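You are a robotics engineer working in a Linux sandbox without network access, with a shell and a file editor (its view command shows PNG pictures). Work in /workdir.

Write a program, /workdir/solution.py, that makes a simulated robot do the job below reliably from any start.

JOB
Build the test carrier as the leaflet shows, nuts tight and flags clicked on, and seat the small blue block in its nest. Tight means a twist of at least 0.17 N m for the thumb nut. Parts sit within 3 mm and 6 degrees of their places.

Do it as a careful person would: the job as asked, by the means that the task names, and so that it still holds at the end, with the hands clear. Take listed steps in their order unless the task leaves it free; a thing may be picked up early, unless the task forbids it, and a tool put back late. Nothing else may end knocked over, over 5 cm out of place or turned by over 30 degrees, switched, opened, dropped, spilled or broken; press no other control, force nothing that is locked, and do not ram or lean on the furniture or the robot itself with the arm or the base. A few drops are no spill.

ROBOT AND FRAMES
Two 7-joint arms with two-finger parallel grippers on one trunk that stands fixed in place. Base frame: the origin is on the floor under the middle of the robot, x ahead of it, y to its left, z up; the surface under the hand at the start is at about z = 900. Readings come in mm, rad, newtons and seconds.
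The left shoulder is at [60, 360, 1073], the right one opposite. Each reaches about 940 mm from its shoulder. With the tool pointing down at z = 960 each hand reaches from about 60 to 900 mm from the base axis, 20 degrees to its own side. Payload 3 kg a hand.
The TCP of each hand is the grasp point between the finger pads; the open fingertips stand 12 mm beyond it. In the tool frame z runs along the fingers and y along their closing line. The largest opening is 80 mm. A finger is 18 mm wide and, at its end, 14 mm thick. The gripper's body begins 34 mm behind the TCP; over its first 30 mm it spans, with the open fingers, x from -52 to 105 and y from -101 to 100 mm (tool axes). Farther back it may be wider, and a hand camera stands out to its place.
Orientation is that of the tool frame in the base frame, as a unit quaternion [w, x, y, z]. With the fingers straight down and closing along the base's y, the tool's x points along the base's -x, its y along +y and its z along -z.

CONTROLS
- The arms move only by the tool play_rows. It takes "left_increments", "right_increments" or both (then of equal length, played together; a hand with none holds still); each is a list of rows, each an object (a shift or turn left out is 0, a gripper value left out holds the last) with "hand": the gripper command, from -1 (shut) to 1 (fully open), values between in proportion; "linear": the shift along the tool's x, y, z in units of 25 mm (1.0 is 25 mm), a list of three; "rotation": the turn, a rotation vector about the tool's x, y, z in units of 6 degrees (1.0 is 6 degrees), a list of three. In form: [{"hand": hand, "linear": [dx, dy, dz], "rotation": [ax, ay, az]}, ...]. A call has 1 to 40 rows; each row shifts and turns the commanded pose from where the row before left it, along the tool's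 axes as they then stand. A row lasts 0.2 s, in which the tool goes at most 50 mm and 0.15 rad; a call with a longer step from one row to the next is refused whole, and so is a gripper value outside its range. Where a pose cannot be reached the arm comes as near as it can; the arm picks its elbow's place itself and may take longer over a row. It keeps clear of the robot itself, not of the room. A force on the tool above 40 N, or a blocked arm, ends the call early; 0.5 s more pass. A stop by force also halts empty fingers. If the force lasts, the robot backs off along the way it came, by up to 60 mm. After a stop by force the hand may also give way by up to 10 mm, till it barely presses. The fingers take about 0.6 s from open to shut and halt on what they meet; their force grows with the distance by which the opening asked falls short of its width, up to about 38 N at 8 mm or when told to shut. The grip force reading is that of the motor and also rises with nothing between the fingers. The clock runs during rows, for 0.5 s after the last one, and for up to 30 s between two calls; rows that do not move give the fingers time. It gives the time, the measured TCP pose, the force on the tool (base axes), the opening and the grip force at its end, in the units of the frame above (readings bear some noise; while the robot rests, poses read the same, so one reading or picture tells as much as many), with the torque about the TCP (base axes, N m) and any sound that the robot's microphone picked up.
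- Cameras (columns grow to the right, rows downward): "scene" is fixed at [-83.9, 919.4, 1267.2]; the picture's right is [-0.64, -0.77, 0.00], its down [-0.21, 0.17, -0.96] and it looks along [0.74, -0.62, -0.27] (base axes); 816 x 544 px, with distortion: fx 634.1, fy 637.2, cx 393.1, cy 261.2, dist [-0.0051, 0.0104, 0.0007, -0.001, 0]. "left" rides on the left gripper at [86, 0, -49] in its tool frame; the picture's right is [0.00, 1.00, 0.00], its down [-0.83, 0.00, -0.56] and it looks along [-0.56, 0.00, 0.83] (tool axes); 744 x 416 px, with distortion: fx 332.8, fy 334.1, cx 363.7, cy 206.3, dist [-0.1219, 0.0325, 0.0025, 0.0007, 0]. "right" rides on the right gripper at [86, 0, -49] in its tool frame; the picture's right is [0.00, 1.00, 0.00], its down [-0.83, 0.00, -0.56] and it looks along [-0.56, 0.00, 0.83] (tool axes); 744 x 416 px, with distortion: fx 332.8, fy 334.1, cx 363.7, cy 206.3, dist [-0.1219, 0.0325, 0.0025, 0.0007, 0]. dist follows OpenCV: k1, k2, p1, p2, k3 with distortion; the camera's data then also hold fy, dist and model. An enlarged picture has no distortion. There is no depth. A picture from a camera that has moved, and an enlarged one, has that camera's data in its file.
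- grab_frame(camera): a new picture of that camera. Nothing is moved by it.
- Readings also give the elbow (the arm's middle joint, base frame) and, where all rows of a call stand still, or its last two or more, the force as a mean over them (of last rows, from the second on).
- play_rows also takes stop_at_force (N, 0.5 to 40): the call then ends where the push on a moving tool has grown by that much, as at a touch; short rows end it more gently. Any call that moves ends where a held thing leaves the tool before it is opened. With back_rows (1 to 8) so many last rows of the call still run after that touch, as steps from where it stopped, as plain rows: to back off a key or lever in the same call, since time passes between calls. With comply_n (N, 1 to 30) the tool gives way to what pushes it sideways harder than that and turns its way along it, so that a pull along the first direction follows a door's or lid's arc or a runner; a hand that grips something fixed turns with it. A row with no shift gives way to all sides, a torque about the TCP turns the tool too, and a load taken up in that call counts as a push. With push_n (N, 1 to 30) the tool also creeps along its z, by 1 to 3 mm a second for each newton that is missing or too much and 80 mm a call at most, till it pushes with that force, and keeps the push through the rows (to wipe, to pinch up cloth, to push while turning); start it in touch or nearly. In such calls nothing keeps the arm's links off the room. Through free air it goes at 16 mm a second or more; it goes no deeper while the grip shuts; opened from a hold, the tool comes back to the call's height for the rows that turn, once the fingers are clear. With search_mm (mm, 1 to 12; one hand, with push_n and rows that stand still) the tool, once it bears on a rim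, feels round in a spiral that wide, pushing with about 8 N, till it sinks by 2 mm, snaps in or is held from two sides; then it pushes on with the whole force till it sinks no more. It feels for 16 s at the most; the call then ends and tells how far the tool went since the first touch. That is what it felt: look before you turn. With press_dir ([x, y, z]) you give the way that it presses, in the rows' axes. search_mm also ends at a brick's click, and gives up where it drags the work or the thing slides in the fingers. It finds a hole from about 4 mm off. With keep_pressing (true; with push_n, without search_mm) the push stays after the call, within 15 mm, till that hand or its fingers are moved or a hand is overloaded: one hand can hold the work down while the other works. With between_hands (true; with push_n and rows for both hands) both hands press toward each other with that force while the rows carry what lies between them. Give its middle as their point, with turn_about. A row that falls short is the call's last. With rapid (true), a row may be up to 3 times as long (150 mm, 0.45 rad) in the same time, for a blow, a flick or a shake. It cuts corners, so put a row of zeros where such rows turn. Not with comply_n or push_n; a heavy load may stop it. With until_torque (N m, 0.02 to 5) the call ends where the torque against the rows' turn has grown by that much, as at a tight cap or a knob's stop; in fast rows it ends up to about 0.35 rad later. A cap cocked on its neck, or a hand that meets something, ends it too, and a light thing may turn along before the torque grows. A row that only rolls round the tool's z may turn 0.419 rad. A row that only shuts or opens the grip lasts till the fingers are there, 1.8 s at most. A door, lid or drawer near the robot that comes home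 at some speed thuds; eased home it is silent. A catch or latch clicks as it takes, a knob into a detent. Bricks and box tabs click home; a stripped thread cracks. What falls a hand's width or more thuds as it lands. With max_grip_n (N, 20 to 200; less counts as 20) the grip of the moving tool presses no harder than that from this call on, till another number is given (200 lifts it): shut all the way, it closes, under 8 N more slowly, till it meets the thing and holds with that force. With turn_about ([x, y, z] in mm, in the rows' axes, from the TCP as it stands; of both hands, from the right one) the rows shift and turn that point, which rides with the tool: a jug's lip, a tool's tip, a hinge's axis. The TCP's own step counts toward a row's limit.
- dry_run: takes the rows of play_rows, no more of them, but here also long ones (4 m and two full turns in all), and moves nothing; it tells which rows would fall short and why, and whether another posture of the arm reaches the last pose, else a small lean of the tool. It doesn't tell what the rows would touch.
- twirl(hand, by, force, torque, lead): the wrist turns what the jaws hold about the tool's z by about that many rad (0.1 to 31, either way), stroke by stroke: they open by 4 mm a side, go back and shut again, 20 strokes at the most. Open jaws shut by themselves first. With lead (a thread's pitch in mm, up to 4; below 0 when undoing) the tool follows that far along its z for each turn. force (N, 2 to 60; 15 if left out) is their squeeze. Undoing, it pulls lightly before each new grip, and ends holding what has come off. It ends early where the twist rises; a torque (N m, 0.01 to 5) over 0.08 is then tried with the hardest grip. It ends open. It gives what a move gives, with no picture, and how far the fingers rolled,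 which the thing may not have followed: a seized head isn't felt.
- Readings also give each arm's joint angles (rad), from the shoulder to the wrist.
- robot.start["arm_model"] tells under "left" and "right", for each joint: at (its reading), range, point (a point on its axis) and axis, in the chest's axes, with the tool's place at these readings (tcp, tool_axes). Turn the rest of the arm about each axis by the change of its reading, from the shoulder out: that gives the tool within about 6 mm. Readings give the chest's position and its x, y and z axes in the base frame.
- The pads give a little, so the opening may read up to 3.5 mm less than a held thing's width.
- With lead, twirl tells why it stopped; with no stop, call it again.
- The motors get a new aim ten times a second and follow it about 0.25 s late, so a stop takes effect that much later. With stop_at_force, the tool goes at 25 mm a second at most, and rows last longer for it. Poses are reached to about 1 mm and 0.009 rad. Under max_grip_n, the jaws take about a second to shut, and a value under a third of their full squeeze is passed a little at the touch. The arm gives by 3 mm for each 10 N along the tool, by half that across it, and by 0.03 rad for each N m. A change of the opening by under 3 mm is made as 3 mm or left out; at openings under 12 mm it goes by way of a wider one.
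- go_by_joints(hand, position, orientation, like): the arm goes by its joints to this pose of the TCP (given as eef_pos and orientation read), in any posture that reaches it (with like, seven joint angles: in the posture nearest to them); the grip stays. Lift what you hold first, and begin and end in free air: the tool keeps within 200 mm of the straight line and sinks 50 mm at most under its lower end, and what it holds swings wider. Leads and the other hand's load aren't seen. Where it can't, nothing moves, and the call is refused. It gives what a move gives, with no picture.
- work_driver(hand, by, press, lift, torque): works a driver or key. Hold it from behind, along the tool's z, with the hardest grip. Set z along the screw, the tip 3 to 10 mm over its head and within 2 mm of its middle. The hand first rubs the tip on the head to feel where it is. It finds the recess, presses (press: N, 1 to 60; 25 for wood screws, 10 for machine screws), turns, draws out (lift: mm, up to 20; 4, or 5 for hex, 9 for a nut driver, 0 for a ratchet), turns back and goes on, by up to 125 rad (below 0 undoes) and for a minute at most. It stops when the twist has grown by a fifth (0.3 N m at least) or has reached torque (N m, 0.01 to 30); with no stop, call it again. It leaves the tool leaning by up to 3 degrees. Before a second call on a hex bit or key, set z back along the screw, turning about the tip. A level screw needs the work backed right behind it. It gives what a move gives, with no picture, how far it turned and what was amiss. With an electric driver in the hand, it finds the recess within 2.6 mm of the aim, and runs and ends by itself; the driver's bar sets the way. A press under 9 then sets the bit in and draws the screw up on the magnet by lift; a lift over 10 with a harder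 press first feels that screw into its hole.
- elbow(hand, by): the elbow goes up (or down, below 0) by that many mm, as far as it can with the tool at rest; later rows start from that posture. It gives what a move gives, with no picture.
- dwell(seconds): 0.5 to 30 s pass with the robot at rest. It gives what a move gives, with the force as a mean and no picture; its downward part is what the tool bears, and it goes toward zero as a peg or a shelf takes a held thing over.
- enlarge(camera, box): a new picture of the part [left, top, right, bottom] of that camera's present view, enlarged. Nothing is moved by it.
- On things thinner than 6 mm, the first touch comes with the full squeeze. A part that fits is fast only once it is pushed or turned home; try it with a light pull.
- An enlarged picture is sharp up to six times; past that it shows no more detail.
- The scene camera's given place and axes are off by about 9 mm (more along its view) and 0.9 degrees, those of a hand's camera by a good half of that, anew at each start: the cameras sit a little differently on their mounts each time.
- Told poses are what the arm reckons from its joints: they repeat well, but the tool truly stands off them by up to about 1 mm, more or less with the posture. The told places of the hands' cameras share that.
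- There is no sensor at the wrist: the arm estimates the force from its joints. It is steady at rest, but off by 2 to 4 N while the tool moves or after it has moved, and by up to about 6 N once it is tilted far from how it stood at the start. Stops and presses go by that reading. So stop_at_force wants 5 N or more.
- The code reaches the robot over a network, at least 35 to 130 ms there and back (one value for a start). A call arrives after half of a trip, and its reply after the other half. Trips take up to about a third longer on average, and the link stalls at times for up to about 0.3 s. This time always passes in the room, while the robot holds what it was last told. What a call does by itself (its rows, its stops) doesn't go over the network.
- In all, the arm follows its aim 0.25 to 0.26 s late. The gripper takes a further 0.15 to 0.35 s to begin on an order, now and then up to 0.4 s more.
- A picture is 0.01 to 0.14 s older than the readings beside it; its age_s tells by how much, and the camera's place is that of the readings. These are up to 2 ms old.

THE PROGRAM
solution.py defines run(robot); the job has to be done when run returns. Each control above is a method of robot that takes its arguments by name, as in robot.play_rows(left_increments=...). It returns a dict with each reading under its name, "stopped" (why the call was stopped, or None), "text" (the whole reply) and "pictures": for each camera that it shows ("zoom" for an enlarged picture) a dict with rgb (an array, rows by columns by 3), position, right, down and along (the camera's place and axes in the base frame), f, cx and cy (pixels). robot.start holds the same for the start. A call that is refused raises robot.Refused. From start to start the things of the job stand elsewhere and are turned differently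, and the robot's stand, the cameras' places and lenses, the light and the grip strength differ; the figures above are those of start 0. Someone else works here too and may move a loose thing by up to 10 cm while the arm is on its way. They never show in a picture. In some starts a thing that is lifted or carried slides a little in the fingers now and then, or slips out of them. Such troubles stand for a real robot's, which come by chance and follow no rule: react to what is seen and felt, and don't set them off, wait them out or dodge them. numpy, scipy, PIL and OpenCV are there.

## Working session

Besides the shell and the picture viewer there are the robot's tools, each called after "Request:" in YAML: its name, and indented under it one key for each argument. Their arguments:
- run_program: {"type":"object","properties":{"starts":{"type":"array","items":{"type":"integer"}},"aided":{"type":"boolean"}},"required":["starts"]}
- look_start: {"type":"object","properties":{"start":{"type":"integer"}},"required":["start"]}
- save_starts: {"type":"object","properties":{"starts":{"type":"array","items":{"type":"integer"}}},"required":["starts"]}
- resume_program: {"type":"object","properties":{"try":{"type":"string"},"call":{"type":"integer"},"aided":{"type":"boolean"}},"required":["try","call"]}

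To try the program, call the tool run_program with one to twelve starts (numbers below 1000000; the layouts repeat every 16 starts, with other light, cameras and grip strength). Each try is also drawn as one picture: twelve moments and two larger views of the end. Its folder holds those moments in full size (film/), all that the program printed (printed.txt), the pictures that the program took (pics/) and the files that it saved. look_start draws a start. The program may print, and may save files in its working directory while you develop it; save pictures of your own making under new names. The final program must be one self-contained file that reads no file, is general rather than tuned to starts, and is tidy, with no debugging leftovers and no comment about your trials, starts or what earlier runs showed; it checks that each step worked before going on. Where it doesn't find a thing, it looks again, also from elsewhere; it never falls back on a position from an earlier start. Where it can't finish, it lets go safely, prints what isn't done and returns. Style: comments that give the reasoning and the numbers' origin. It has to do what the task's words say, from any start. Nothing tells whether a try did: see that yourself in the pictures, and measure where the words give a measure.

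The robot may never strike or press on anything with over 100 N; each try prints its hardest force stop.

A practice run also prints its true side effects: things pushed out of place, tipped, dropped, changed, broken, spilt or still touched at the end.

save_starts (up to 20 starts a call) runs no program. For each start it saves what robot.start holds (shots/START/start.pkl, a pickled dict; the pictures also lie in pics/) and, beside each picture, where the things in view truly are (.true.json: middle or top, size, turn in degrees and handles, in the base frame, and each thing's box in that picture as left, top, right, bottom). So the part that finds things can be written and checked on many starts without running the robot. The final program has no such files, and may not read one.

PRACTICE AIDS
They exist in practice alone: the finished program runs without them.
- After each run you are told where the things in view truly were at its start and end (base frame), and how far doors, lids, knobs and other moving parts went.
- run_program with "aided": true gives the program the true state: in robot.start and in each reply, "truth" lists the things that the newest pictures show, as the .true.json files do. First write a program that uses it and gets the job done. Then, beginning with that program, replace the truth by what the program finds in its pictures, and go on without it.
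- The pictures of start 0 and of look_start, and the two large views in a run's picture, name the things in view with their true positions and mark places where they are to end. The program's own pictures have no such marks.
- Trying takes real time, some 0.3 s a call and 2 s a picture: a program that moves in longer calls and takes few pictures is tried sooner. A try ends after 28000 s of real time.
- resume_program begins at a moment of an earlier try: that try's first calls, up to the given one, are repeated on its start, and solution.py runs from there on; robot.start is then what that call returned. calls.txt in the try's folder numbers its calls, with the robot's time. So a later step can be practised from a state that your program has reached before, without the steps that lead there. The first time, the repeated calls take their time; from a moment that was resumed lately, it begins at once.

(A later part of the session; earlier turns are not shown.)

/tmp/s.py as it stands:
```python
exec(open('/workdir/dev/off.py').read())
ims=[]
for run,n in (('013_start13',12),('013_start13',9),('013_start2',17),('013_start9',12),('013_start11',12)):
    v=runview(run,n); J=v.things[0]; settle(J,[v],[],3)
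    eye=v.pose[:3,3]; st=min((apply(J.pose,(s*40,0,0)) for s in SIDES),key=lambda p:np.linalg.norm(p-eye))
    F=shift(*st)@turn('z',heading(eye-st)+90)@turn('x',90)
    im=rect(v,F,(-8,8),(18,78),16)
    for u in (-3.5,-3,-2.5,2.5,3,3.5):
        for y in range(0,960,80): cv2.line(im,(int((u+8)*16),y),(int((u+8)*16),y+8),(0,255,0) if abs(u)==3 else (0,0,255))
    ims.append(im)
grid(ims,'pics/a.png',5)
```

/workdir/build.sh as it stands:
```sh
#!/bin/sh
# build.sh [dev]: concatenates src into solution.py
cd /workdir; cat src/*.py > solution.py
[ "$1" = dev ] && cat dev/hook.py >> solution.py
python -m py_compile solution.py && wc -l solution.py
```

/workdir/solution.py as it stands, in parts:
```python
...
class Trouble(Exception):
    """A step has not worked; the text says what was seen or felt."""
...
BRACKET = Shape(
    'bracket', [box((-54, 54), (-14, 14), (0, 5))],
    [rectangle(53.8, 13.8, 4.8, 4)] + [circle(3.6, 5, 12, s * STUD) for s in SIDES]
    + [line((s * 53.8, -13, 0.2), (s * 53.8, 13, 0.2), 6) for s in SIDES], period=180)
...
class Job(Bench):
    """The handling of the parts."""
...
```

```bash
cd /workdir; ./build.sh; cat dev/hook.py; cat dev/drop.py; cat dev/off.py; cat /tmp/ed.py
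```

```text
1904 solution.py


# ======================================================================= DEV HOOK (not in the final program)
import time as _time, pickle as _pickle, os as _os, traceback as _tb
np.set_printoptions(precision=2, suppress=True, linewidth=200)
class _D: quiet=False; job=None; n=0; shots=[]; truth=None; calls=0; t0=_time.time(); log=None; fits=[]; robot=None
def _log(*a):
    if _D.log is None: _D.log=open('log.txt','w')
    print(*a,file=_D.log,flush=True)
def _desc(T): return np.r_[T[:3,3],Rotation.from_matrix(T[:3,:3]).as_euler('ZYX',degrees=True)].round(1)
def _delta(T): return np.r_[T[:3,3],np.degrees(Rotation.from_matrix(T[:3,:3]).as_rotvec())].round(2)
_call0=Arm.call
def _call(self,control,**k):
    t=_time.time(); _D.calls+=1; h=self.side
    try: r=_call0(self,control,**k)
    except Trouble as e:
        _log('  #%d %s %s RAISED %s'%(_D.calls,h[0],control,e),self.numbers(self.pose).round(1),'w',self.opening,self.readings.get('stopped')); raise
    if control=='enlarge': _D.reply=r; return r
    rows=k.get(h+'_increments',[]); hand=[x['hand'] for x in rows if 'hand' in x]
    extra=[l for l in r['text'].split('\n') if not l.startswith(('clock','left_','right_','chest','left joints','right joints','stops so far','truth')) and l.strip()]
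    _log('  #%d t%.0f %s %s n%d%s%s'%(_D.calls,r['clock'],h[0],control[:5],len(rows),' hand%.0f'%((hand[0]+1)*40) if hand else '',' stop%g'%k['stop_at_force'] if 'stop_at_force' in k else ''),self.numbers(self.pose).round(1),'F',r[h+'_ft_force'],'w',r[h+'_width'],'J',np.round(r[h+'_joint angles'],1)[:3].tolist(),'sw %.0f'%np.linalg.norm(self.links(self.pose)[1][1]-r[h+'_elbow']),'(%.0fs)'%(_time.time()-t),' | '.join(extra)[:300])
    return r
Arm.call=_call
_NAMES={'jig':'belt jig','bracket':'belt bracket','puck':'carrier puck','spacer':'spacer','washer':'washer','block':'small block','thumb nut':'thumb nut','flag':'sensor flag'}
_look0=Arm.look
def _look(self):
    v=_look0(self); r=_D.reply; p=r['pictures']['zoom']
    v.rgb=p['rgb']; v.n=_D.n; _D.n+=1; v.truth=r.get('truth')
    state=[(t.shape.name,t.pose.copy(),t.on is self) for t in _D.job.things]
    _pickle.dump(dict(pic={k:p[k] for k in('rgb','f','cx','cy')},tool=self.pose,mount=self.camera.local.copy(),opening=self.opening,side=self.side,truth=v.truth,things=state),open('view%03d.pkl'%v.n,'wb'))
    _log('  #%d look %d'%(_D.calls,v.n),self.side,*[l for l in r['text'].split('\n') if 'heard' in l])
    return v
Arm.look=_look
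def _err(view,thing):
    c=[t for t in (view.truth or []) if t['name']==_NAMES.get(thing.shape.name)]
    if not c: return ''
    mid=apply(thing.pose,(0,0,thing.shape.height/2)); t=min(c,key=lambda t:np.linalg.norm(t['centre']-mid))
    return 'ERR %s yaw %.1f truetilt %s'%((mid-t['centre']).round(1),wrap(heading(thing.pose[:,0])-t['yaw'],thing.shape.period or 1e-6),t.get('tilt'))
def _draw(view,things,others):
    im=cv2.resize((255*(view.rgb[...,::-1]/255.)**0.7).astype(np.uint8),None,fx=2,fy=2,interpolation=cv2.INTER_CUBIC)
    for t in things:
        P=view.visible_edges(t,others)[0] if t.shape.name!='fingers' else apply(t.pose,t.shape.edges[:,:3])
        if len(P):
            for u in view.project(P)[0]: cv2.circle(im,(int((u[0]+.5)*32-8),int((u[1]+.5)*32-8)),14,(0,255,0),-1,cv2.LINE_AA,4)
    cv2.imwrite('o%03d.jpg'%view.n,im)
_fit0=fit
def fit(sightings,freedom,reaches,others=()):
    m=_fit0(sightings,freedom,reaches,others)
    if not _D.quiet and 0<len(sightings)<=3 and hasattr(sightings[0][0],'n'):
        v=sightings[0][0]
        _log('     fit v%d %.2f'%(v.n,m),*['%s %s %s;'%(t.shape.name,_desc(t.pose),_err(v,t)) for t in dict.fromkeys(t for _,t in sightings) if t.shape.name!='fingers'])
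        v.drawn=getattr(v,'drawn',set())|{t for _,t in sightings}; _draw(v,v.drawn,others)
    return m
def _wrap(owner,name,after=None):
    f=getattr(owner,name)
    def g(self,*a,**k):
        _log('>',name,*[x.shape.name for x in a if hasattr(x,'shape') and isinstance(x.shape,Shape)][:1],'[%.0f real, %.0f cpu]'%(_time.time()-_D.t0,_time.process_time()))
        r=f(self,*a,**k)
        if after: after(self,r,*a)
        return r
    setattr(owner,name,g)
def _after_survey(job,r):
    for t in job.things: _log('    thing',t.shape.name,_desc(t.pose)[:4])
def _after_cal(job,r,views): _log('    cal %.2f'%r,_desc(job.jig.pose)[:4],*[(a.side,_delta(inverse(nominal_mount())@a.camera.local)) for a in job.arms])
def _after_grasp(job,g,*a): _log('    grasp',g.arm.side,'yaw',g.yaw,'bends',g.bends.round(1),'room %.1f cost %.1f'%(g.room,g.cost))
def _after_reloc(job,r,part,*a): _log('    found',part.shape.name,_desc(part.pose),'truth',[(t['centre'],t['yaw'],t.get('tilt')) for t in (_D.reply.get('truth') or []) if t['name']==_NAMES.get(part.shape.name)])
_fh0=Job.find_hold
def _fh(self,view,part,guesses=()):
    exp=part.local; _D.quiet=True; m=_fh0(self,view,part,guesses); _D.quiet=False; L=shift(z=GRIPS[part.shape].depth)
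    _log('    hold v%d %.2f'%(view.n,m),'moved',_delta(inverse(L)@part.local@inverse(exp)@L),_desc(part.pose),_err(view,part)); view.drawn=getattr(view,'drawn',set())|{part}; _draw(view,view.drawn,self.things)
    return m
Job.find_hold=_fh
def _quiet(owner,name):
    f=getattr(owner,name)
    def g(self,*a,**k):
        q=_D.quiet; _D.quiet=True
        try: return f(self,*a,**k)
        finally: _D.quiet=q
    setattr(owner,name,g)
_quiet(Overhead,'find')
_re0=Job.recheck
def _re(self,views,place):
    q=_D.quiet; _D.quiet=True; before={t:t.pose for t in self.things}; r=_re0(self,views,place); _D.quiet=q
    near=[t for t in self.things if t.on is None and apart(t.pose,place)<130+t.shape.radius]
    _log('    recheck v%d'%views[0].n,*['%s %s;'%(t.shape.name,'MISSING' if t in r else '%.1f'%apart(t.pose,before[t])) for t in near],*[_err(views[0],t) for t in near if apart(t.pose,place)<6]); _draw(views[0],near,self.things)
    return r
Job.recheck=_re
for _n,_a in dict(survey=_after_survey,calibrate=_after_cal,search=None,relocate=_after_reloc,relocate_jig=None,click_on=None,choose_grasp=_after_grasp,pick=None,place=None,set_aside=None,inspect=None,tighten=None,ease_past=None).items(): _wrap(Job,_n,_a)
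_init0=Job.__init__
def _init(self,robot): _init0(self,robot); _D.job=self
Job.__init__=_init
_print0=print
def print(*a,**k):
    _print0(*a,**k)
    if 'file' not in k: _log('!!!',*a)
_run0=run
def run(robot):
    try: _run0(robot)
    except Exception: print(_tb.format_exc())
    _log('END [%.0f real, %.0f cpu]'%(_time.time()-_D.t0,_time.process_time()))
# ---- drop practice (dev only)
class _Done(Exception): pass
_wd0=Job.withdraw
_D.drop=0
def _wd(self,arm,way):
    part=self.load(arm)
    if part and _D.drop and len(way)>1:
        _D.drop-=1; rng=_D.rng; h=rng.uniform(35,85); tilt=rng.choice([0,0,20,40])*rng.choice([-1,1])
        top=way[-1]; p=raised(top,way[0][2,3]+h-top[2,3])
        arm.move(*[w for w in way[1:-1] if w[2,3]<p[2,3]],p,speed=60)
        q=p@shift(*rng.uniform(-10,10,2),0)@turn('y',tilt)@turn('x',rng.uniform(-6,6))
        if arm.room([q],80,Cloud(self.others(part),q))>3: arm.move(q,speed=60)
        else: tilt=0
        _log('!!! DROP',part.shape.name,'h %.0f tilt %d'%(h,tilt),_desc(part.pose))
        self.lose(part); arm.grip(GRIPS[part.shape].width+8); arm.move(p,top); return
    return _wd0(self,arm,way)
Job.withdraw=_wd
def _place_stub(self,part,seat):
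    placing,cost=plan_placing(part.on,part.local,seat,Cloud(self.others(part),seat.pose))
    if cost>1.5*RELAY or abs(tilt_of(part.local))>60: return self.set_aside(part,seat)
    _log('!!! RECOVERED',part.shape.name,'tilt %.0f'%tilt_of(part.local)); self.set_aside(part); raise _Done()
def _run_drop(robot,n):
    _D.rng=np.random.default_rng(n+_SEED); job=Job(robot); job.survey(); puck,=job.all(PUCK); Job.place=_place_stub
    seats=list({s.shape:s for s in seats_on(job.jig,puck)}.values()); _D.rng.shuffle(order:=list(range(len(seats))))
    global TRIES; TRIES=7
    for k in order:
        _D.drop=1
        if _time.time()-_D.t0>_LIMIT: break
        try: job.mount(seats[k])
        except _Done: pass
        except Trouble as e:
            print('GAVE UP',e)
            for t in list(job.lost): job.lost.remove(t); job.seen.remove(t)
            try: job.stand_clear()
            except Trouble as e: print('stand clear:',e); break
        except Exception: print(_tb.format_exc()); break
    job.stand_clear()
_run1=run
def run(robot):
    n=int(_os.getcwd().split('start')[-1]); _log('layout',n,_os.getcwd())
    if n not in _DROPS: return _run1(robot)
    try: _run_drop(robot,n)
    except Exception: print(_tb.format_exc())
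    _log('END [%.0f real, %.0f cpu]'%(_time.time()-_D.t0,_time.process_time()))
import sys,glob,pickle,json,time,os
import numpy as np, cv2
np.set_printoptions(precision=2,suppress=True,linewidth=200)
for f in sorted(glob.glob('/workdir/src/*.py')): exec(compile(open(f).read(),f,'exec'))
def qpose(p,q):
    T=shift(*p); T[:3,:3]=Rotation.from_quat([*q[1:],q[0]]).as_matrix(); return T
def pinhole(p):
    if 'dist' not in p: return p
    K=np.array([[p['f'],0,p['cx']],[0,p['fy'],p['cy']],[0,0,1]]); N=K.copy(); N[1,1]=p['f']
    return dict(rgb=cv2.undistort(p['rgb'],K,np.array(p['dist']),None,N),f=p['f'],cx=p['cx'],cy=p['cy'])
def mkview(s,cams):
    h=s['hand']; r=s['read']; p=pinhole(s['pic'])
    v=View(p,qpose(r[h+'_eef_pos'],r[h+'_orientation']),cams[h],r[h+'_width']); v.rgb=p['rgb']; v.tag=s['tag']; v.hand=h
    return v
def cams(): return {h:Thing(None,nominal_mount()) for h in ('left','right')}
def load(path,c=None):
    c=c or cams(); return [mkview(s,c) for s in pickle.load(open(path,'rb'))],c
def survey(n): return load(glob.glob(f'/workdir/runs/01[12]_start{n}/shots.pkl')[0])
def cal0():
    x=np.load('/workdir/dev/cal0_tool.npy'); a=np.arctan2(.5615,.8275)
    A0=np.array([[0,1,0],[-np.cos(a),0,-np.sin(a)],[-np.sin(a),0,np.cos(a)]])
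    T=shift(*(np.array([85.6,0,-48.5])+x[4:7])); T[:3,:3]=(Rotation.from_rotvec(x[7:10]).as_matrix()@A0).T; return T
SH={'belt jig':'JIG','belt bracket':'BRACKET','carrier puck':'PUCK','spacer':'SPACER','washer':'WASHER','small block':'BLOCK','thumb nut':'NUT','sensor flag':'FLAG'}
def truth(n):
    T={}
    for c in ('scene','left','right'):
        for t in json.load(open(f'/workdir/shots/{n%16}/pics/000_{c}.true.json'))['things']: T[(t['name'],tuple(t['centre']))]=t
    out=[]
    for t in T.values():
        if t['name'] in SH:
            s=globals()[SH[t['name']]]; out.append(Thing(s,shift(*t['centre'][:2],COUNTER+(REST if s in(BRACKET,WASHER) else 0))@turn('z',t['yaw'])))
    return out
def draw(v,things,others=(),z=1,gamma=0.7,crop=None):
    im=(255*(v.rgb[...,::-1]/255.)**gamma).astype(np.uint8)
    im=cv2.resize(im,None,fx=z,fy=z,interpolation=cv2.INTER_CUBIC)
    for t in things:
        P=v.visible_edges(t,others)[0] if t is not v.fingers else apply(t.pose,t.shape.edges[:,:3])
        if len(P):
            for u in v.project(P)[0]: cv2.circle(im,(int((u[0]+.5)*z*16-8),int((u[1]+.5)*z*16-8)),16,(0,255,0),-1,cv2.LINE_AA,4)
    return im
def desc(T):
    return np.r_[T[:3,3],Rotation.from_matrix(T[:3,:3]).as_euler('ZYX',degrees=True)]
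def delta(T): return np.r_[T[:3,3],np.degrees(Rotation.from_matrix(T[:3,:3]).as_rotvec())]
def grid(ims,out,cols=2):
    h=max(i.shape[0] for i in ims); w=max(i.shape[1] for i in ims)
    M=np.zeros(((len(ims)+cols-1)//cols*h,cols*w,3),np.uint8)
    for k,i in enumerate(ims): M[k//cols*h:k//cols*h+i.shape[0],k%cols*w:k%cols*w+i.shape[1]]=i
    cv2.imwrite(out,M)
NAMES={s.name:s for s in (JIG,REST_BAR,RAIL,BRACKET,SPACER,PUCK,WASHER,NUT,FLAG,BLOCK,CUP,MEASURE,LEAFLET,BOTTLES)}
def runview(run,n):
    d=pickle.load(open(f'/workdir/runs/{run}/view{n:03d}.pkl','rb'))
    v=View(d['pic'],d['tool'],Thing(None,d['mount']),d['opening']); v.rgb=d['pic']['rgb']; v.truth=d['truth']; v.side=d['side']
    v.things=[Thing(NAMES[a],b) for a,b,c in d['things']]; v.held=[t for t,(a,b,c) in zip(v.things,d['things']) if c]
    return v
def rect(v,F,u,w,k=1.5):
    a,b=np.meshgrid(np.arange(u[0],u[1],1/k),np.arange(w[1],w[0],-1/k))
    uv=v.project(apply(F,np.c_[a.ravel(),b.ravel(),0*a.ravel()]))[0].astype(np.float32).reshape(*a.shape,2)
    return cv2.remap(v.rgb[...,::-1].copy(),uv[...,0],uv[...,1],cv2.INTER_CUBIC)
class FakeRobot:
    def __init__(s,n): s.start=pickle.load(open(f'/workdir/shots/{n%16}/start.pkl','rb'))
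def runjob(run,n):
    """A Job with the things as they were known at view n of a run (stack linked to the jig)."""
    v=runview(run,n); job=Job(FakeRobot(int(run.split('start')[1]))); job.seen=v.things; job.jig,=job.all(JIG)
    for t in job.seen:
        if t is not job.jig and t not in v.held and apart(t.pose,job.jig.pose)<45 and t.pose[2,3]>920: t.put(t.pose,job.jig)
    if job.arms[0].side!=v.side: job.arms.reverse()
    a=job.arms[0]; a.camera=v.camera; r=a.readings; r[a.side+'_eef_pos']=v.tool[:3,3]; q=Rotation.from_matrix(v.tool[:3,:3]).as_quat(); r[a.side+'_orientation']=[q[3],*q[:3]]; a.aim=a.pose
    for t in v.held: t.put(t.pose,a)
    return job,v
def top(things,out,x=(330,830),y=(-330,430),k=1.6,extra=()):
    im=np.full((int((x[1]-x[0])*k),int((y[1]-y[0])*k),3),255,np.uint8)
    for t in list(things)+list(extra):
        P=t.points(); P=P[np.argsort(P[:,2])]
        for p in P:
            c=cv2.applyColorMap(np.uint8([[np.clip((p[2]-900)*2.5,0,255)]]),cv2.COLORMAP_JET)[0,0]
            cv2.circle(im,(int((y[1]-p[1])*k),int((x[1]-p[0])*k)),1,[int(q) for q in c],-1)
    if out: cv2.imwrite(out,im)
    return im
def crop(v,things,centre,r_mm=45,size=440,others=None):
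    c,d=v.project(np.array([centre],float)); c=c[0]; r=r_mm*v.lens[0,0]/d[0]; z=size/(2*r); x0,y0=c[0]-r,c[1]-r
    im=cv2.warpAffine((255*(v.rgb[...,::-1]/255.)**0.7).astype(np.uint8),np.float32([[z,0,-x0*z],[0,z,-y0*z]]),(size,size),flags=cv2.INTER_CUBIC)
    for t,col in zip(things,((0,255,0),(0,0,255),(255,0,255),(255,255,0))*5):
        P=v.visible_edges(t,others or [])[0]
        if len(P):
            for u in v.project(P)[0]: cv2.circle(im,(int((u[0]-x0)*z),int((u[1]-y0)*z)),1,col,-1)
    return im
def sub(f,a,b,n=1):
    s=open(f).read(); assert s.count(a)>=1,(f,a); assert n!=1 or s.count(a)==1,(f,a,s.count(a)); open(f,'w').write(s.replace(a,b))
def span(f,a,b,new):
    s=open(f).read(); i=s.index(a); j=s.index(b,i) if b else len(s); open(f,'w').write(s[:i]+new+s[j:])
S,V,A,P,B,J=('/workdir/src/%s.py'%n for n in ('20_shapes','30_vision','40_arm','50_plan','60_bench','70_job'))
```

Request:
run_program:
  starts: [101,102,103]
  aided: false

```text
start 101: the program ran to its end; ended at 868 s after 397 calls; force stops 0; side effects: none; picture: runs/024_start101/film.png
truly, at the start (base frame, mm): belt jig middle [571.0, 53.0, 935.0], turned -96.0 degrees; belt bracket middle [630.0, 209.0, 915.0], turned 2.0 degrees; carrier puck middle [615.0, -105.0, 912.0], turned -90.0 degrees; spacer middle [531.0, 191.0, 908.0], turned -48.0 degrees; washer middle [465.0, 28.0, 914.0], turned -92.0 degrees; spacer middle [665.0, 134.0, 908.0], turned 9.0 degrees; washer middle [464.0, -26.0, 914.0], turned -92.0 degrees; small block middle [749.0, -37.0, 922.0], turned 94.0 degrees; thumb nut middle [641.0, -265.0, 913.0], turned -103.0 degrees; sensor flag middle [461.0, 176.0, 913.0], turned 83.0 degrees; thumb nut middle [476.0, -85.0, 913.0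], turned -38.0 degrees; sensor flag middle [575.0, -259.0, 913.0], turned 49.0 degrees; carrier leaflet middle [571.0, 476.0, 1033.0], turned -83.0 degrees; parts rest middle [464.0, 1.0, 906.0], turned -2.0 degrees; spirit measure middle [760.0, 330.0, 944.0], turned -90.0 degrees; parts rest middle [630.0, 209.0, 906.0], turned 2.0 degrees
truly, at the end (base frame, mm): belt jig middle [571.0, 52.0, 935.0], turned -97.0 degrees; belt bracket middle [571.0, 52.0, 926.0], turned -97.0 degrees; carrier puck middle [571.0, 52.0, 956.0], turned -98.0 degrees; spacer middle [565.0, 12.0, 937.0], turned -70.0 degrees; washer middle [576.0, 92.0, 955.0], turned -68.0 degrees; spacer middle [575.0, 91.0, 937.0], turned 2.0 degrees; washer middle [566.0, 13.0, 955.0], turned -98.0 degrees; small block middle [571.0, 52.0, 976.0], turned 83.0 degrees; thumb nut middle [566.0, 12.0, 970.0], turned -108.0 degrees; sensor flag middle [531.0, 57.0, 967.0], turned 60.0 degrees; thumb nut middle [576.0, 92.0, 970.0], turned -48.0 degrees; sensor flag middle [610.0, 47.0, 967.0], turned 86.0 degrees; carrier leaflet middle [571.0, 476.0, 1033.0], turned -83.0 degrees
truly, parts that move: main switch turns from 0 (shut) to 90 (open) degrees: 0 at the start, 0 to 0 on the way, 0 at the end
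Setback: the puck has moved.
The carrier is built, its nuts are tight, its flags clicked on, and the block is in its nest.

start 102: the program ran to its end; ended at 123 s after 57 calls; force stops 0; side effects: tc bracket is still touched; picture: runs/024_start102/film.png
truly, at the start (base frame, mm): belt jig middle [594.0, 76.0, 935.0], turned -105.0 degrees; belt bracket middle [568.0, 214.0, 915.0], turned 0.0 degrees; carrier puck middle [586.0, -89.0, 912.0], turned -172.0 degrees; spacer middle [770.0, 27.0, 908.0], turned -23.0 degrees; washer middle [472.0, 62.0, 914.0], turned -100.0 degrees; spacer middle [492.0, -147.0, 908.0], turned 49.0 degrees; washer middle [462.0, 9.0, 914.0], turned -100.0 degrees; small block middle [808.0, -48.0, 922.0], turned -18.0 degrees; thumb nut middle [719.0, -72.0, 913.0], turned -36.0 degrees; sensor flag middle [463.0, -39.0, 913.0], turned -26.0 degrees; thumb nut middle [555.0, -247.0, 913.0], turned -99.0 degrees; sensor flag middle [671.0, -169.0, 913.0], turned -12.0 degrees; parts rest middle [568.0, 214.0, 906.0], turned 0.0 degrees; carrier leaflet middle [577.0, 464.0, 1033.0], turned -88.0 degrees; plastic cup middle [750.0, 220.0, 938.0], turned -90.0 degrees; spirit measure middle [760.0, 330.0, 944.0], turned -90.0 degrees
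truly, at the end (base frame, mm): belt jig middle [594.0, 76.0, 935.0], turned -105.0 degrees; belt bracket middle [594.0, 78.0, 1006.0], turned 75.0 degrees; carrier puck middle [586.0, -89.0, 912.0], turned -172.0 degrees; spacer middle [770.0, 27.0, 908.0], turned -23.0 degrees; washer middle [472.0, 62.0, 914.0], turned -100.0 degrees; spacer middle [492.0, -147.0, 908.0], turned 49.0 degrees; washer middle [462.0, 9.0, 914.0], turned -100.0 degrees; small block middle [808.0, -48.0, 922.0], turned -18.0 degrees; thumb nut middle [719.0, -72.0, 913.0], turned -36.0 degrees; sensor flag middle [463.0, -39.0, 913.0], turned -26.0 degrees; thumb nut middle [555.0, -247.0, 913.0], turned -99.0 degrees; sensor flag middle [671.0, -169.0, 913.0], turned -12.0 degrees; parts rest middle [467.0, 36.0, 906.0], turned -10.0 degrees; plastic cup middle [760.0, 100.0, 938.0], turned -90.0 degrees; parts rest middle [568.0, 214.0, 906.0], turned -1.0 degrees; plastic cup middle [750.0, 220.0, 938.0], turned -90.0 degrees
truly, parts that move: main switch turns from 0 (shut) to 90 (open) degrees: 0 at the start, 0 to 0 on the way, 0 at the end
Setback: the bracket does not go on.
Setback: the bracket does not go on.
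Setback: there is no room to set the bracket down.
Setback: there is no room to set the bracket down.
Setback: there is no room to set the bracket down.
Setback: there is no room to set the bracket down.
Setback: there is no room to set the bracket down.
Setback: there is no room to set the bracket down.
Setback: there is no room to set the bracket down.
Setback: there is no room to set the bracket down.
Setback: there is no room to set the bracket down.
Setback: there is no room to set the bracket down.
Stopped: the bracket could not be put in its place. Not done: bracket, spacer, spacer, puck, washer, washer, thumb nut, thumb nut, flag, flag, block.
The hand is not clear of the work: there is no room to set the bracket down.

start 103: the program ran to its end; ended at 786 s after 381 calls; force stops 0; side effects: none; picture: runs/024_start103/film.png
truly, at the start (base frame, mm): belt jig middle [611.0, 164.0, 935.0], turned 170.0 degrees; belt bracket middle [605.0, 261.0, 915.0], turned -6.0 degrees; carrier puck middle [657.0, -97.0, 912.0], turned 68.0 degrees; spacer middle [546.0, -68.0, 908.0], turned 31.0 degrees; washer middle [482.0, 194.0, 914.0], turned -103.0 degrees; spacer middle [495.0, 85.0, 908.0], turned -135.0 degrees; washer middle [470.0, 142.0, 914.0], turned -103.0 degrees; small block middle [660.0, 57.0, 922.0], turned -111.0 degrees; thumb nut middle [646.0, -254.0, 913.0], turned 148.0 degrees; sensor flag middle [557.0, 25.0, 913.0], turned -21.0 degrees; thumb nut middle [532.0, -212.0, 913.0], turned 3.0 degrees; sensor flag middle [470.0, -219.0, 913.0], turned -80.0 degrees; carrier leaflet middle [570.0, 537.0, 1033.0], turned -83.0 degrees; parts rest middle [605.0, 261.0, 906.0], turned -6.0 degrees; parts rest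 middle [476.0, 168.0, 906.0], turned -13.0 degrees; plastic cup middle [750.0, 270.0, 938.0], turned -90.0 degrees
truly, at the end (base frame, mm): belt jig middle [610.0, 164.0, 935.0], turned 170.0 degrees; belt bracket middle [611.0, 163.0, 926.0], turned -9.0 degrees; carrier puck middle [610.0, 164.0, 956.0], turned 171.0 degrees; spacer middle [650.0, 157.0, 937.0], turned 52.0 degrees; washer middle [571.0, 170.0, 955.0], turned -42.0 degrees; spacer middle [571.0, 170.0, 937.0], turned -129.0 degrees; washer middle [650.0, 157.0, 955.0], turned -173.0 degrees; small block middle [610.0, 163.0, 976.0], turned 170.0 degrees; thumb nut middle [650.0, 157.0, 970.0], turned 146.0 degrees; sensor flag middle [603.0, 124.0, 967.0], turned 119.0 degrees; thumb nut middle [571.0, 170.0, 970.0], turned 18.0 degrees; sensor flag middle [616.0, 203.0, 967.0], turned -90.0 degrees; carrier leaflet middle [570.0, 537.0, 1033.0], turned -83.0 degrees
truly, parts that move: main switch turns from 0 (shut) to 90 (open) degrees: 0 at the start, 0 to 0 on the way, 0 at the end; first lane key slides from 0 (shut) to 5 (open) mm: -0 at the start, -0 to -0 on the way, -0 at the end; second lane key slides from 0 (shut) to 5 (open) mm: -0 at the start, -0 to -0 on the way, -0 at the end
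The carrier is built, its nuts are tight, its flags clicked on, and the block is in its nest.
```

```bash
cd /workdir; cp solution.py /tmp/solution_024.py; ls runs/024_start102 runs/024_start102/pics | head -60; cut -c1-260 runs/024_start102/calls.txt | tail -40
```

```text
runs/024_start102:
calls.txt
film
film.png
pics
printed.txt
solution.py

runs/024_start102/pics:
000_left.json
000_left.png
000_right.json
000_right.png
000_scene.json
000_scene.png
006_zoom.json
006_zoom.png
008_zoom.json
008_zoom.png
011_zoom.json
011_zoom.png
013_zoom.json
013_zoom.png
017_zoom.json
017_zoom.png
019_zoom.json
019_zoom.png
022_zoom.json
022_zoom.png
024_zoom.json
024_zoom.png
027_zoom.json
027_zoom.png
031_zoom.json
031_zoom.png
034_zoom.json
034_zoom.png
037_zoom.json
037_zoom.png
044_zoom.json
044_zoom.png
046_zoom.json
046_zoom.png
056_zoom.json
056_zoom.png
061_zoom.json
061_zoom.png
070_zoom.json
070_zoom.png
18 25.7 s enlarge
19 27.5 s play_rows
20 27.6 s enlarge
21 34.0 s play_rows
22 34.0 s enlarge
23 38.7 s play_rows
24 43.5 s play_rows
25 43.6 s enlarge
26 64.2 s play_rows
27 64.3 s enlarge
28 65.5 s play_rows
29 69.1 s play_rows
30 69.2 s enlarge
31 70.4 s play_rows
32 71.8 s play_rows
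33 73.1 s play_rows
34 77.5 s play_rows
35 77.6 s enlarge
36 81.9 s play_rows
37 82.0 s enlarge
38 84.0 s play_rows
39 85.2 s play_rows
40 86.0 s play_rows
41 91.4 s play_rows
42 96.8 s play_rows
43 98.2 s play_rows
44 98.2 s enlarge
45 99.7 s play_rows
46 101.7 s play_rows
47 102.9 s play_rows
48 103.0 s enlarge
49 105.0 s play_rows
50 106.2 s play_rows
51 107.0 s play_rows
52 112.4 s play_rows
53 117.8 s play_rows
54 119.2 s play_rows
55 119.2 s enlarge
56 120.9 s play_rows
57 123.0 s play_rows
```

View /workdir/runs/024_start102/film.png

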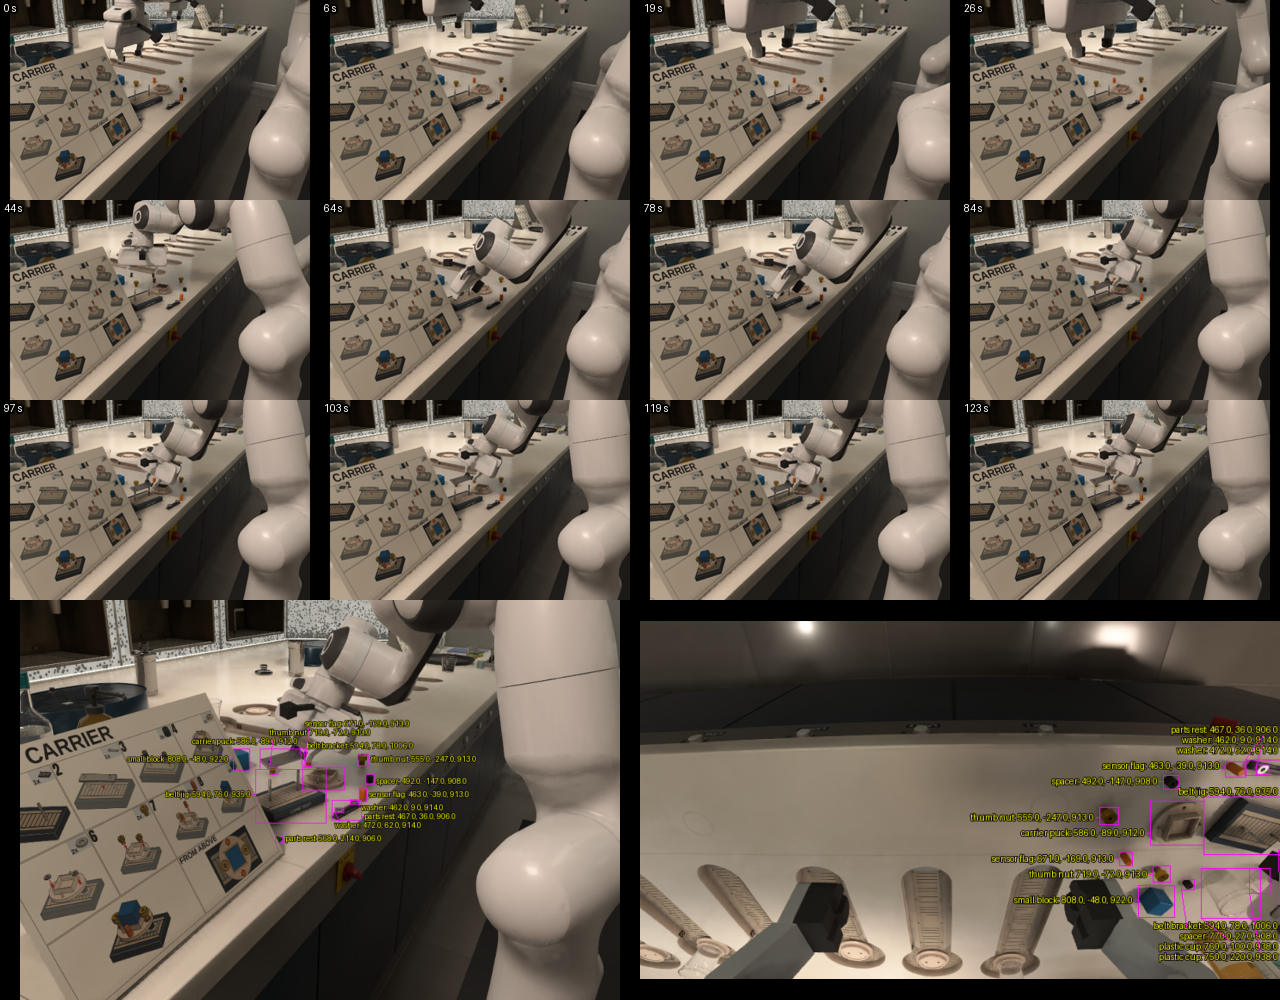

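```bash
cd /workdir; ./build.sh dev; cat >> solution.py <<'EOF'
_m0=Job.mount
def _m(self,seat):
    if seat.shape is not BRACKET: raise Trouble('enough')
    return _m0(self,seat)
Job.mount=_m
EOF
```

```text
2004 solution.py
```

Request:
run_program:
  starts: [102]
  aided: true

```text
start 102: the program ran to its end; ended at 124 s after 55 calls; force stops 0; side effects: none; picture: runs/025_start102/film.png
truly, at the start (base frame, mm): belt jig middle [594.0, 76.0, 935.0], turned -105.0 degrees; belt bracket middle [568.0, 214.0, 915.0], turned 0.0 degrees; carrier puck middle [586.0, -89.0, 912.0], turned -172.0 degrees; spacer middle [770.0, 27.0, 908.0], turned -23.0 degrees; washer middle [472.0, 62.0, 914.0], turned -100.0 degrees; spacer middle [492.0, -147.0, 908.0], turned 49.0 degrees; washer middle [462.0, 9.0, 914.0], turned -100.0 degrees; small block middle [808.0, -48.0, 922.0], turned -18.0 degrees; thumb nut middle [719.0, -72.0, 913.0], turned -36.0 degrees; sensor flag middle [463.0, -39.0, 913.0], turned -26.0 degrees; thumb nut middle [555.0, -247.0, 913.0], turned -99.0 degrees; sensor flag middle [671.0, -169.0, 913.0], turned -12.0 degrees; parts rest middle [568.0, 214.0, 906.0], turned 0.0 degrees; carrier leaflet middle [577.0, 464.0, 1033.0], turned -88.0 degrees; plastic cup middle [750.0, 220.0, 938.0], turned -90.0 degrees; spirit measure middle [760.0, 330.0, 944.0], turned -90.0 degrees
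truly, at the end (base frame, mm): belt jig middle [593.0, 76.0, 935.0], turned -105.0 degrees; belt bracket middle [593.0, 76.0, 926.0], turned 75.0 degrees; carrier puck middle [586.0, -89.0, 912.0], turned -172.0 degrees; spacer middle [770.0, 27.0, 908.0], turned -23.0 degrees; washer middle [472.0, 62.0, 914.0], turned -100.0 degrees; spacer middle [492.0, -147.0, 908.0], turned 49.0 degrees; washer middle [462.0, 9.0, 914.0], turned -100.0 degrees; small block middle [808.0, -48.0, 922.0], turned -18.0 degrees; thumb nut middle [719.0, -72.0, 913.0], turned -36.0 degrees; sensor flag middle [463.0, -39.0, 913.0], turned -26.0 degrees; thumb nut middle [555.0, -247.0, 913.0], turned -99.0 degrees; sensor flag middle [671.0, -169.0, 913.0], turned -12.0 degrees; carrier leaflet middle [577.0, 464.0, 1033.0], turned -88.0 degrees
truly, parts that move: main switch turns from 0 (shut) to 90 (open) degrees: 0 at the start, 0 to 0 on the way, 0 at the end
Stopped: enough. Not done: spacer, spacer, puck, washer, washer, thumb nut, thumb nut, flag, flag, block.
```

```bash
cd /workdir; cat dev/lg.sh; W=230 dev/lg.sh 025_start102 "cal " "END" | grep -v thing
```

```text
#!/bin/sh
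# lg.sh RUN from-pattern to-pattern
awk -v a="$2" -v b="$3" 'index($0,a){p=1} p{print} p&&b!=""&&index($0,b){exit}' runs/$1/log.txt | sed 's/stopped in row \([0-9]*\) ([a-z]* hand): the force on the tool changed by as much.*/STOP(force) row \1/; s/play_ //; s/  */ /g; s/\[ /[/g; s/ truetilt/ tt/g' | cut -c1-${W:-200}
 cal 1.00 [595.8 77.6 899.8 74.9] ('left', array([1.02, -3.93, 7.11, -0.37, 0.38, -0.3 ])) ('right', array([0., 0., 0., 0., 0., 0.]))
 #12 t18 l n12 hand80 [339. 519.4 1250.6 15.3 -0.1 0. ] F [-0.3, -1.1, 1.0] w 79.9 J [-0.2, -0.8, -0.2] sw 67 (3s) 
 #13 t21 r n10 hand80 [451.4 -251.1 1239.2 -60.8 12. -0. ] F [0.8, -1.8, 0.4] w 79.9 J [0.1, -0.3, 0.1] sw 14 (3s) 
 #14 look 4 right
 #15 t23 r n7 hand80 [449.6 -89.6 1240.6 -79.7 12. -0.3] F [0.6, -1.1, 0.2] w 79.9 J [0.2, -0.2, 0.3] sw 15 (1s) 
 #16 look 5 right
 #17 t25 r n7 hand80 [620. -90.9 1220.5 -70.9 6. 0.4] F [0.3, -1.5, 1.6] w 79.9 J [0.2, 0.3, 0.3] sw 15 (2s) 
 #18 look 6 right
 #19 t27 r n6 hand80 [620.3 -250. 1220.2 -56. 5.8 -0.1] F [0.1, -1.4, -0.4] w 79.9 J [0.0, 0.1, 0.2] sw 5 (1s) 
 #20 look 7 right
> calibrate [34 real, 3 cpu]
 cal 0.88 [595.9 77. 900.1 75. ] ('right', array([-2.32, 3.45, -0.39, -0.07, 0.65, 0.43])) ('left', array([1.13, -3.98, 7.15, -0.4 , 0.29, -0.33]))
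 #21 t33 r n12 hand80 [611.2 69.1 1020.1 -112.8 20. 0. ] F [1.6, -0.9, -0.1] w 79.9 J [0.4, 0.6, 0.3] sw 24 (3s) 
 #22 look 8 right
> calibrate [42 real, 6 cpu]
 fit v8 1.00 jig [592.7 76.8 899.8 74.9 -0. -0. ] ERR [-1.3 0.8 0.3] yaw -0.1 tt 0;
 cal 1.00 [592.7 76.8 899.8 74.9] ('right', array([-1.22, 2.78, -0.21, -0.47, 0.17, 0.67])) ('left', array([1.13, -3.98, 7.15, -0.4 , 0.29, -0.33]))
 #23 t38 r n20 hand80 [339.9 -520.3 1250.9 -15.4 0.2 -0.1] F [1.2, -1.8, 1.6] w 79.9 J [-0.1, -0.8, -0.3] sw 82 (3s) 
 #24 t42 l n21 hand80 [603.3 56.4 1018.7 14.5 20. -0.3] F [-0.6, -0.5, 0.9] w 79.9 J [0.4, 0.5, 0.2] sw 25 (3s) 
 #25 look 9 left
> calibrate [50 real, 6 cpu]
 fit v9 1.00 jig [594. 76.6 900.6 74.8 -0. -0. ] ERR [-0. 0.6 1.1] yaw -0.2 tt 0;
 cal 1.00 [594. 76.6 900.6 74.8] ('left', array([1.22, -3.48, 7.02, -0.09, 0.28, -0.25])) ('right', array([-1.22, 2.78, -0.21, -0.47, 0.17, 0.67]))
> pick bracket [58 real, 14 cpu]
> choose_grasp bracket [58 real, 14 cpu]
 grasp left yaw 0 bends [44. 1.8 31.2 -11.5 0. -7.6 0. ] room 0.1 cost 58.0
 #26 t60 l n22 hand35 [521.6 214. 1008.9 -116.7 31.6 -11.6] F [-2.0, -0.1, 0.1] w 34.8 J [0.2, -0.2, 0.2] sw 11 (11s) 
 #27 look 10 left
 recheck v10 jig 1.0; leaflet 0.8; bracket 0.8; bracket rest MISSING; ERR [-0.5 0.4 0.5] yaw -0.5 tt 0 
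 #28 t62 l n3 hand38 [521.5 213.8 1010.5 -117.2 31.3 -14.3] F [-0.5, -0.8, -0.1] w 38.9 J [0.2, -0.2, 0.2] sw 13 (1s) 
 #29 t66 l n15 stop10 [521.4 213.9 939. -117.1 31.3 -14.4] F [-1.8, 0.3, 0.4] w 38.9 J [0.1, -0.0, 0.2] sw 12 (3s) 
 #30 look 11 left
 fit v11 0.99 bracket [567.4 214.6 912.7 179.6 0. -0. ] ERR [-0.6 0.6 0.2] yaw -0.4 tt 0;
 #31 t67 l n3 [520.5 213.3 938.9 -116.9 31.1 -13.8] F [-0.6, 0.2, 0.2] w 38.9 J [0.1, -0.0, 0.2] sw 13 (1s) 
 #32 t69 l n4 stop10 [521. 213.4 923.1 -116.8 31.2 -13.8] F [-2.9, 0.7, 2.1] w 38.9 J [0.1, 0.0, 0.2] sw 18 (1s) 
 #33 t70 l n1 hand0 [521.1 213.3 923.2 -116.9 31.1 -13.7] F [-2.1, -0.5, 2.1] w 27.8 J [0.1, 0.0, 0.2] sw 18 (1s) 
 #34 t74 l n19 stop15 [520.8 213.3 1009.9 -116.8 31. -13.7] F [-2.4, 0.8, -0.9] w 27.8 J [0.2, -0.2, 0.2] sw 12 (5s) 
 #35 look 12 left
 hold v12 0.98 moved [0.8 -0.16 1.83 6.98 -1.4 -5.77] [568.6 222.4 999.4 -171. 0.1 -2.6] ERR [-0.4 0.2 -0.1] yaw 0.0 tt 0
> place bracket [93 real, 20 cpu]
 #36 t78 l n13 [581.2 30.3 1009.8 -34.9 31.3 -10.5] F [-1.7, 0.7, -0.8] w 27.8 J [0.4, 0.5, 0.3] sw 41 (4s) 
 #37 look 13 left
 fit v13 1.00 jig [594. 76.6 900.5 74.8 -0. -0. ] ERR [-0. 0.6 1. ] yaw -0.2 tt 0;
 hold v13 0.98 moved [0.52 -0.34 0.11 -2.45 -0.63 -1.54] [593.2 77.8 998.9 -105.2 -0.6 3. ] ERR [0.1 0.9 -0.6] yaw 0.8 tt 3
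 #38 t80 l n6 [582.6 29.1 985.8 -36.6 31.5 -13.8] F [-1.6, 0.0, -1.5] w 27.8 J [0.4, 0.6, 0.3] sw 43 (2s) 
 #39 t81 l n3 [582.5 29.1 984.3 -36.9 31.7 -14.4] F [-3.6, 1.7, -0.4] w 27.8 J [0.4, 0.6, 0.3] sw 43 (2s) 
 #40 t82 l n1 stop12 [582.6 29.2 983.3 -36.9 31.8 -14.3] F [-1.7, 1.3, -1.1] w 27.8 J [0.4, 0.6, 0.3] sw 43 (1s) 
> ease_past bracket [104 real, 20 cpu]
 #41 t87 l n24 [582.5 29.6 980.7 -37. 31.7 -14.2] F [-0.4, 1.0, -1.0] w 27.8 J [0.4, 0.6, 0.3] sw 43 (7s) 
 #42 t92 l n24 [582.9 29.5 978.4 -36.9 31.5 -14.3] F [-1.7, 1.0, -1.9] w 27.8 J [0.4, 0.6, 0.3] sw 43 (7s) 
 #43 t94 l n4 [582.7 29.5 976.6 -37. 31.5 -14.4] F [-1.1, 1.7, -0.5] w 27.8 J [0.4, 0.6, 0.3] sw 43 (3s) 
 #44 look 14 left
 hold v14 0.90 moved [0.19 -0.16 0. -0.69 -0.28 -0.36] [594.2 77.4 966.1 -105.4 -0.3 0.5] ERR [0.2 1.4 -0.4] yaw 0.6 tt 1
 #45 t95 l n3 stop12 [582.7 29.4 965.2 -37.4 31.9 -15.3] F [-1.3, 1.1, -1.4] w 27.8 J [0.4, 0.6, 0.3] sw 43 (2s) 
> ease_past bracket [123 real, 20 cpu]
 #46 t101 l n24 [583. 29.5 963.3 -37.3 31.8 -15.2] F [-2.5, 0.8, -0.6] w 27.8 J [0.4, 0.6, 0.3] sw 44 (6s) 
 #47 t106 l n24 [582.8 29.6 961.2 -37.6 31.7 -15.3] F [-1.3, 0.7, -2.2] w 27.8 J [0.4, 0.6, 0.3] sw 44 (7s) 
 #48 t111 l n24 [582.6 29.8 960.7 -37.4 31.9 -15.2] F [-1.1, 1.5, -1.1] w 27.8 J [0.5, 0.6, 0.3] sw 43 (7s) 
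 #49 t113 l n4 [582.5 29.4 958.7 -37.4 31.9 -15.2] F [-1.3, 1.0, -0.9] w 27.8 J [0.5, 0.6, 0.3] sw 43 (1s) 
 #50 look 15 left
 hold v15 0.89 moved [0.72 -0.28 -0.9 -1.01 -3.17 -0.01] [593.7 77.2 947.3 -105.1 -3. 0.7] ERR [-0.3 0.3 -0.2] yaw -0.1 tt 2
 #51 t114 l n3 stop10 [582.8 29.4 949.8 -37.4 31.9 -15.2] F [-2.2, 0.5, 0.6] w 27.8 J [0.5, 0.6, 0.3] sw 43 (1s) 
 #52 t116 l n1 hand37 [582.6 29.7 950.1 -37.5 32. -15.1] F [-2.1, 0.7, -0.5] w 36.7 J [0.5, 0.6, 0.3] sw 44 (1s) 
 #53 t118 l n6 [582.4 30.1 1011.6 -37.5 32. -15.1] F [-2.0, 1.0, -0.5] w 36.7 J [0.5, 0.6, 0.3] sw 40 (1s) 
> inspect bracket [150 real, 20 cpu]
 #54 look 16 left
 fit v16 1.00 jig [594. 76.7 900.4 74.6 -0. -0. ] ERR [1. 0.7 0.9] yaw -0.4 tt 0;
 fit v16 0.99 bracket [593.9 76.9 923.3 -105.4 -0.2 0.5] ERR [0.9 0.9 -0.2] yaw -0.4 tt 0;
!!! Stopped: enough. Not done: spacer, spacer, puck, washer, washer, thumb nut, thumb nut, flag, flag, block.
 #55 t124 l n27 hand80 [340. 520.5 1249.2 15.3 0.3 -0.3] F [0.2, 0.9, 0.9] w 79.9 J [-0.3, -0.7, -0.1] sw 39 (4s) 
END [155 real, 20 cpu]
```

```bash
cd /workdir; python -c "
import cv2,numpy as np
ims=[cv2.imread('runs/024_start102/pics/%s_zoom.png'%n) for n in ('044','046','056','061','070')]+[cv2.resize(cv2.imread('runs/025_start102/o014.jpg'),(744,416))]
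ims=[cv2.resize(i,(744,416)) for i in ims]
cv2.imwrite('/tmp/a.png',(255*(np.vstack([np.hstack(ims[k:k+2]) for k in (0,2,4)])/255.)**0.7).astype(np.uint8))"
```

```text
(no output)
```

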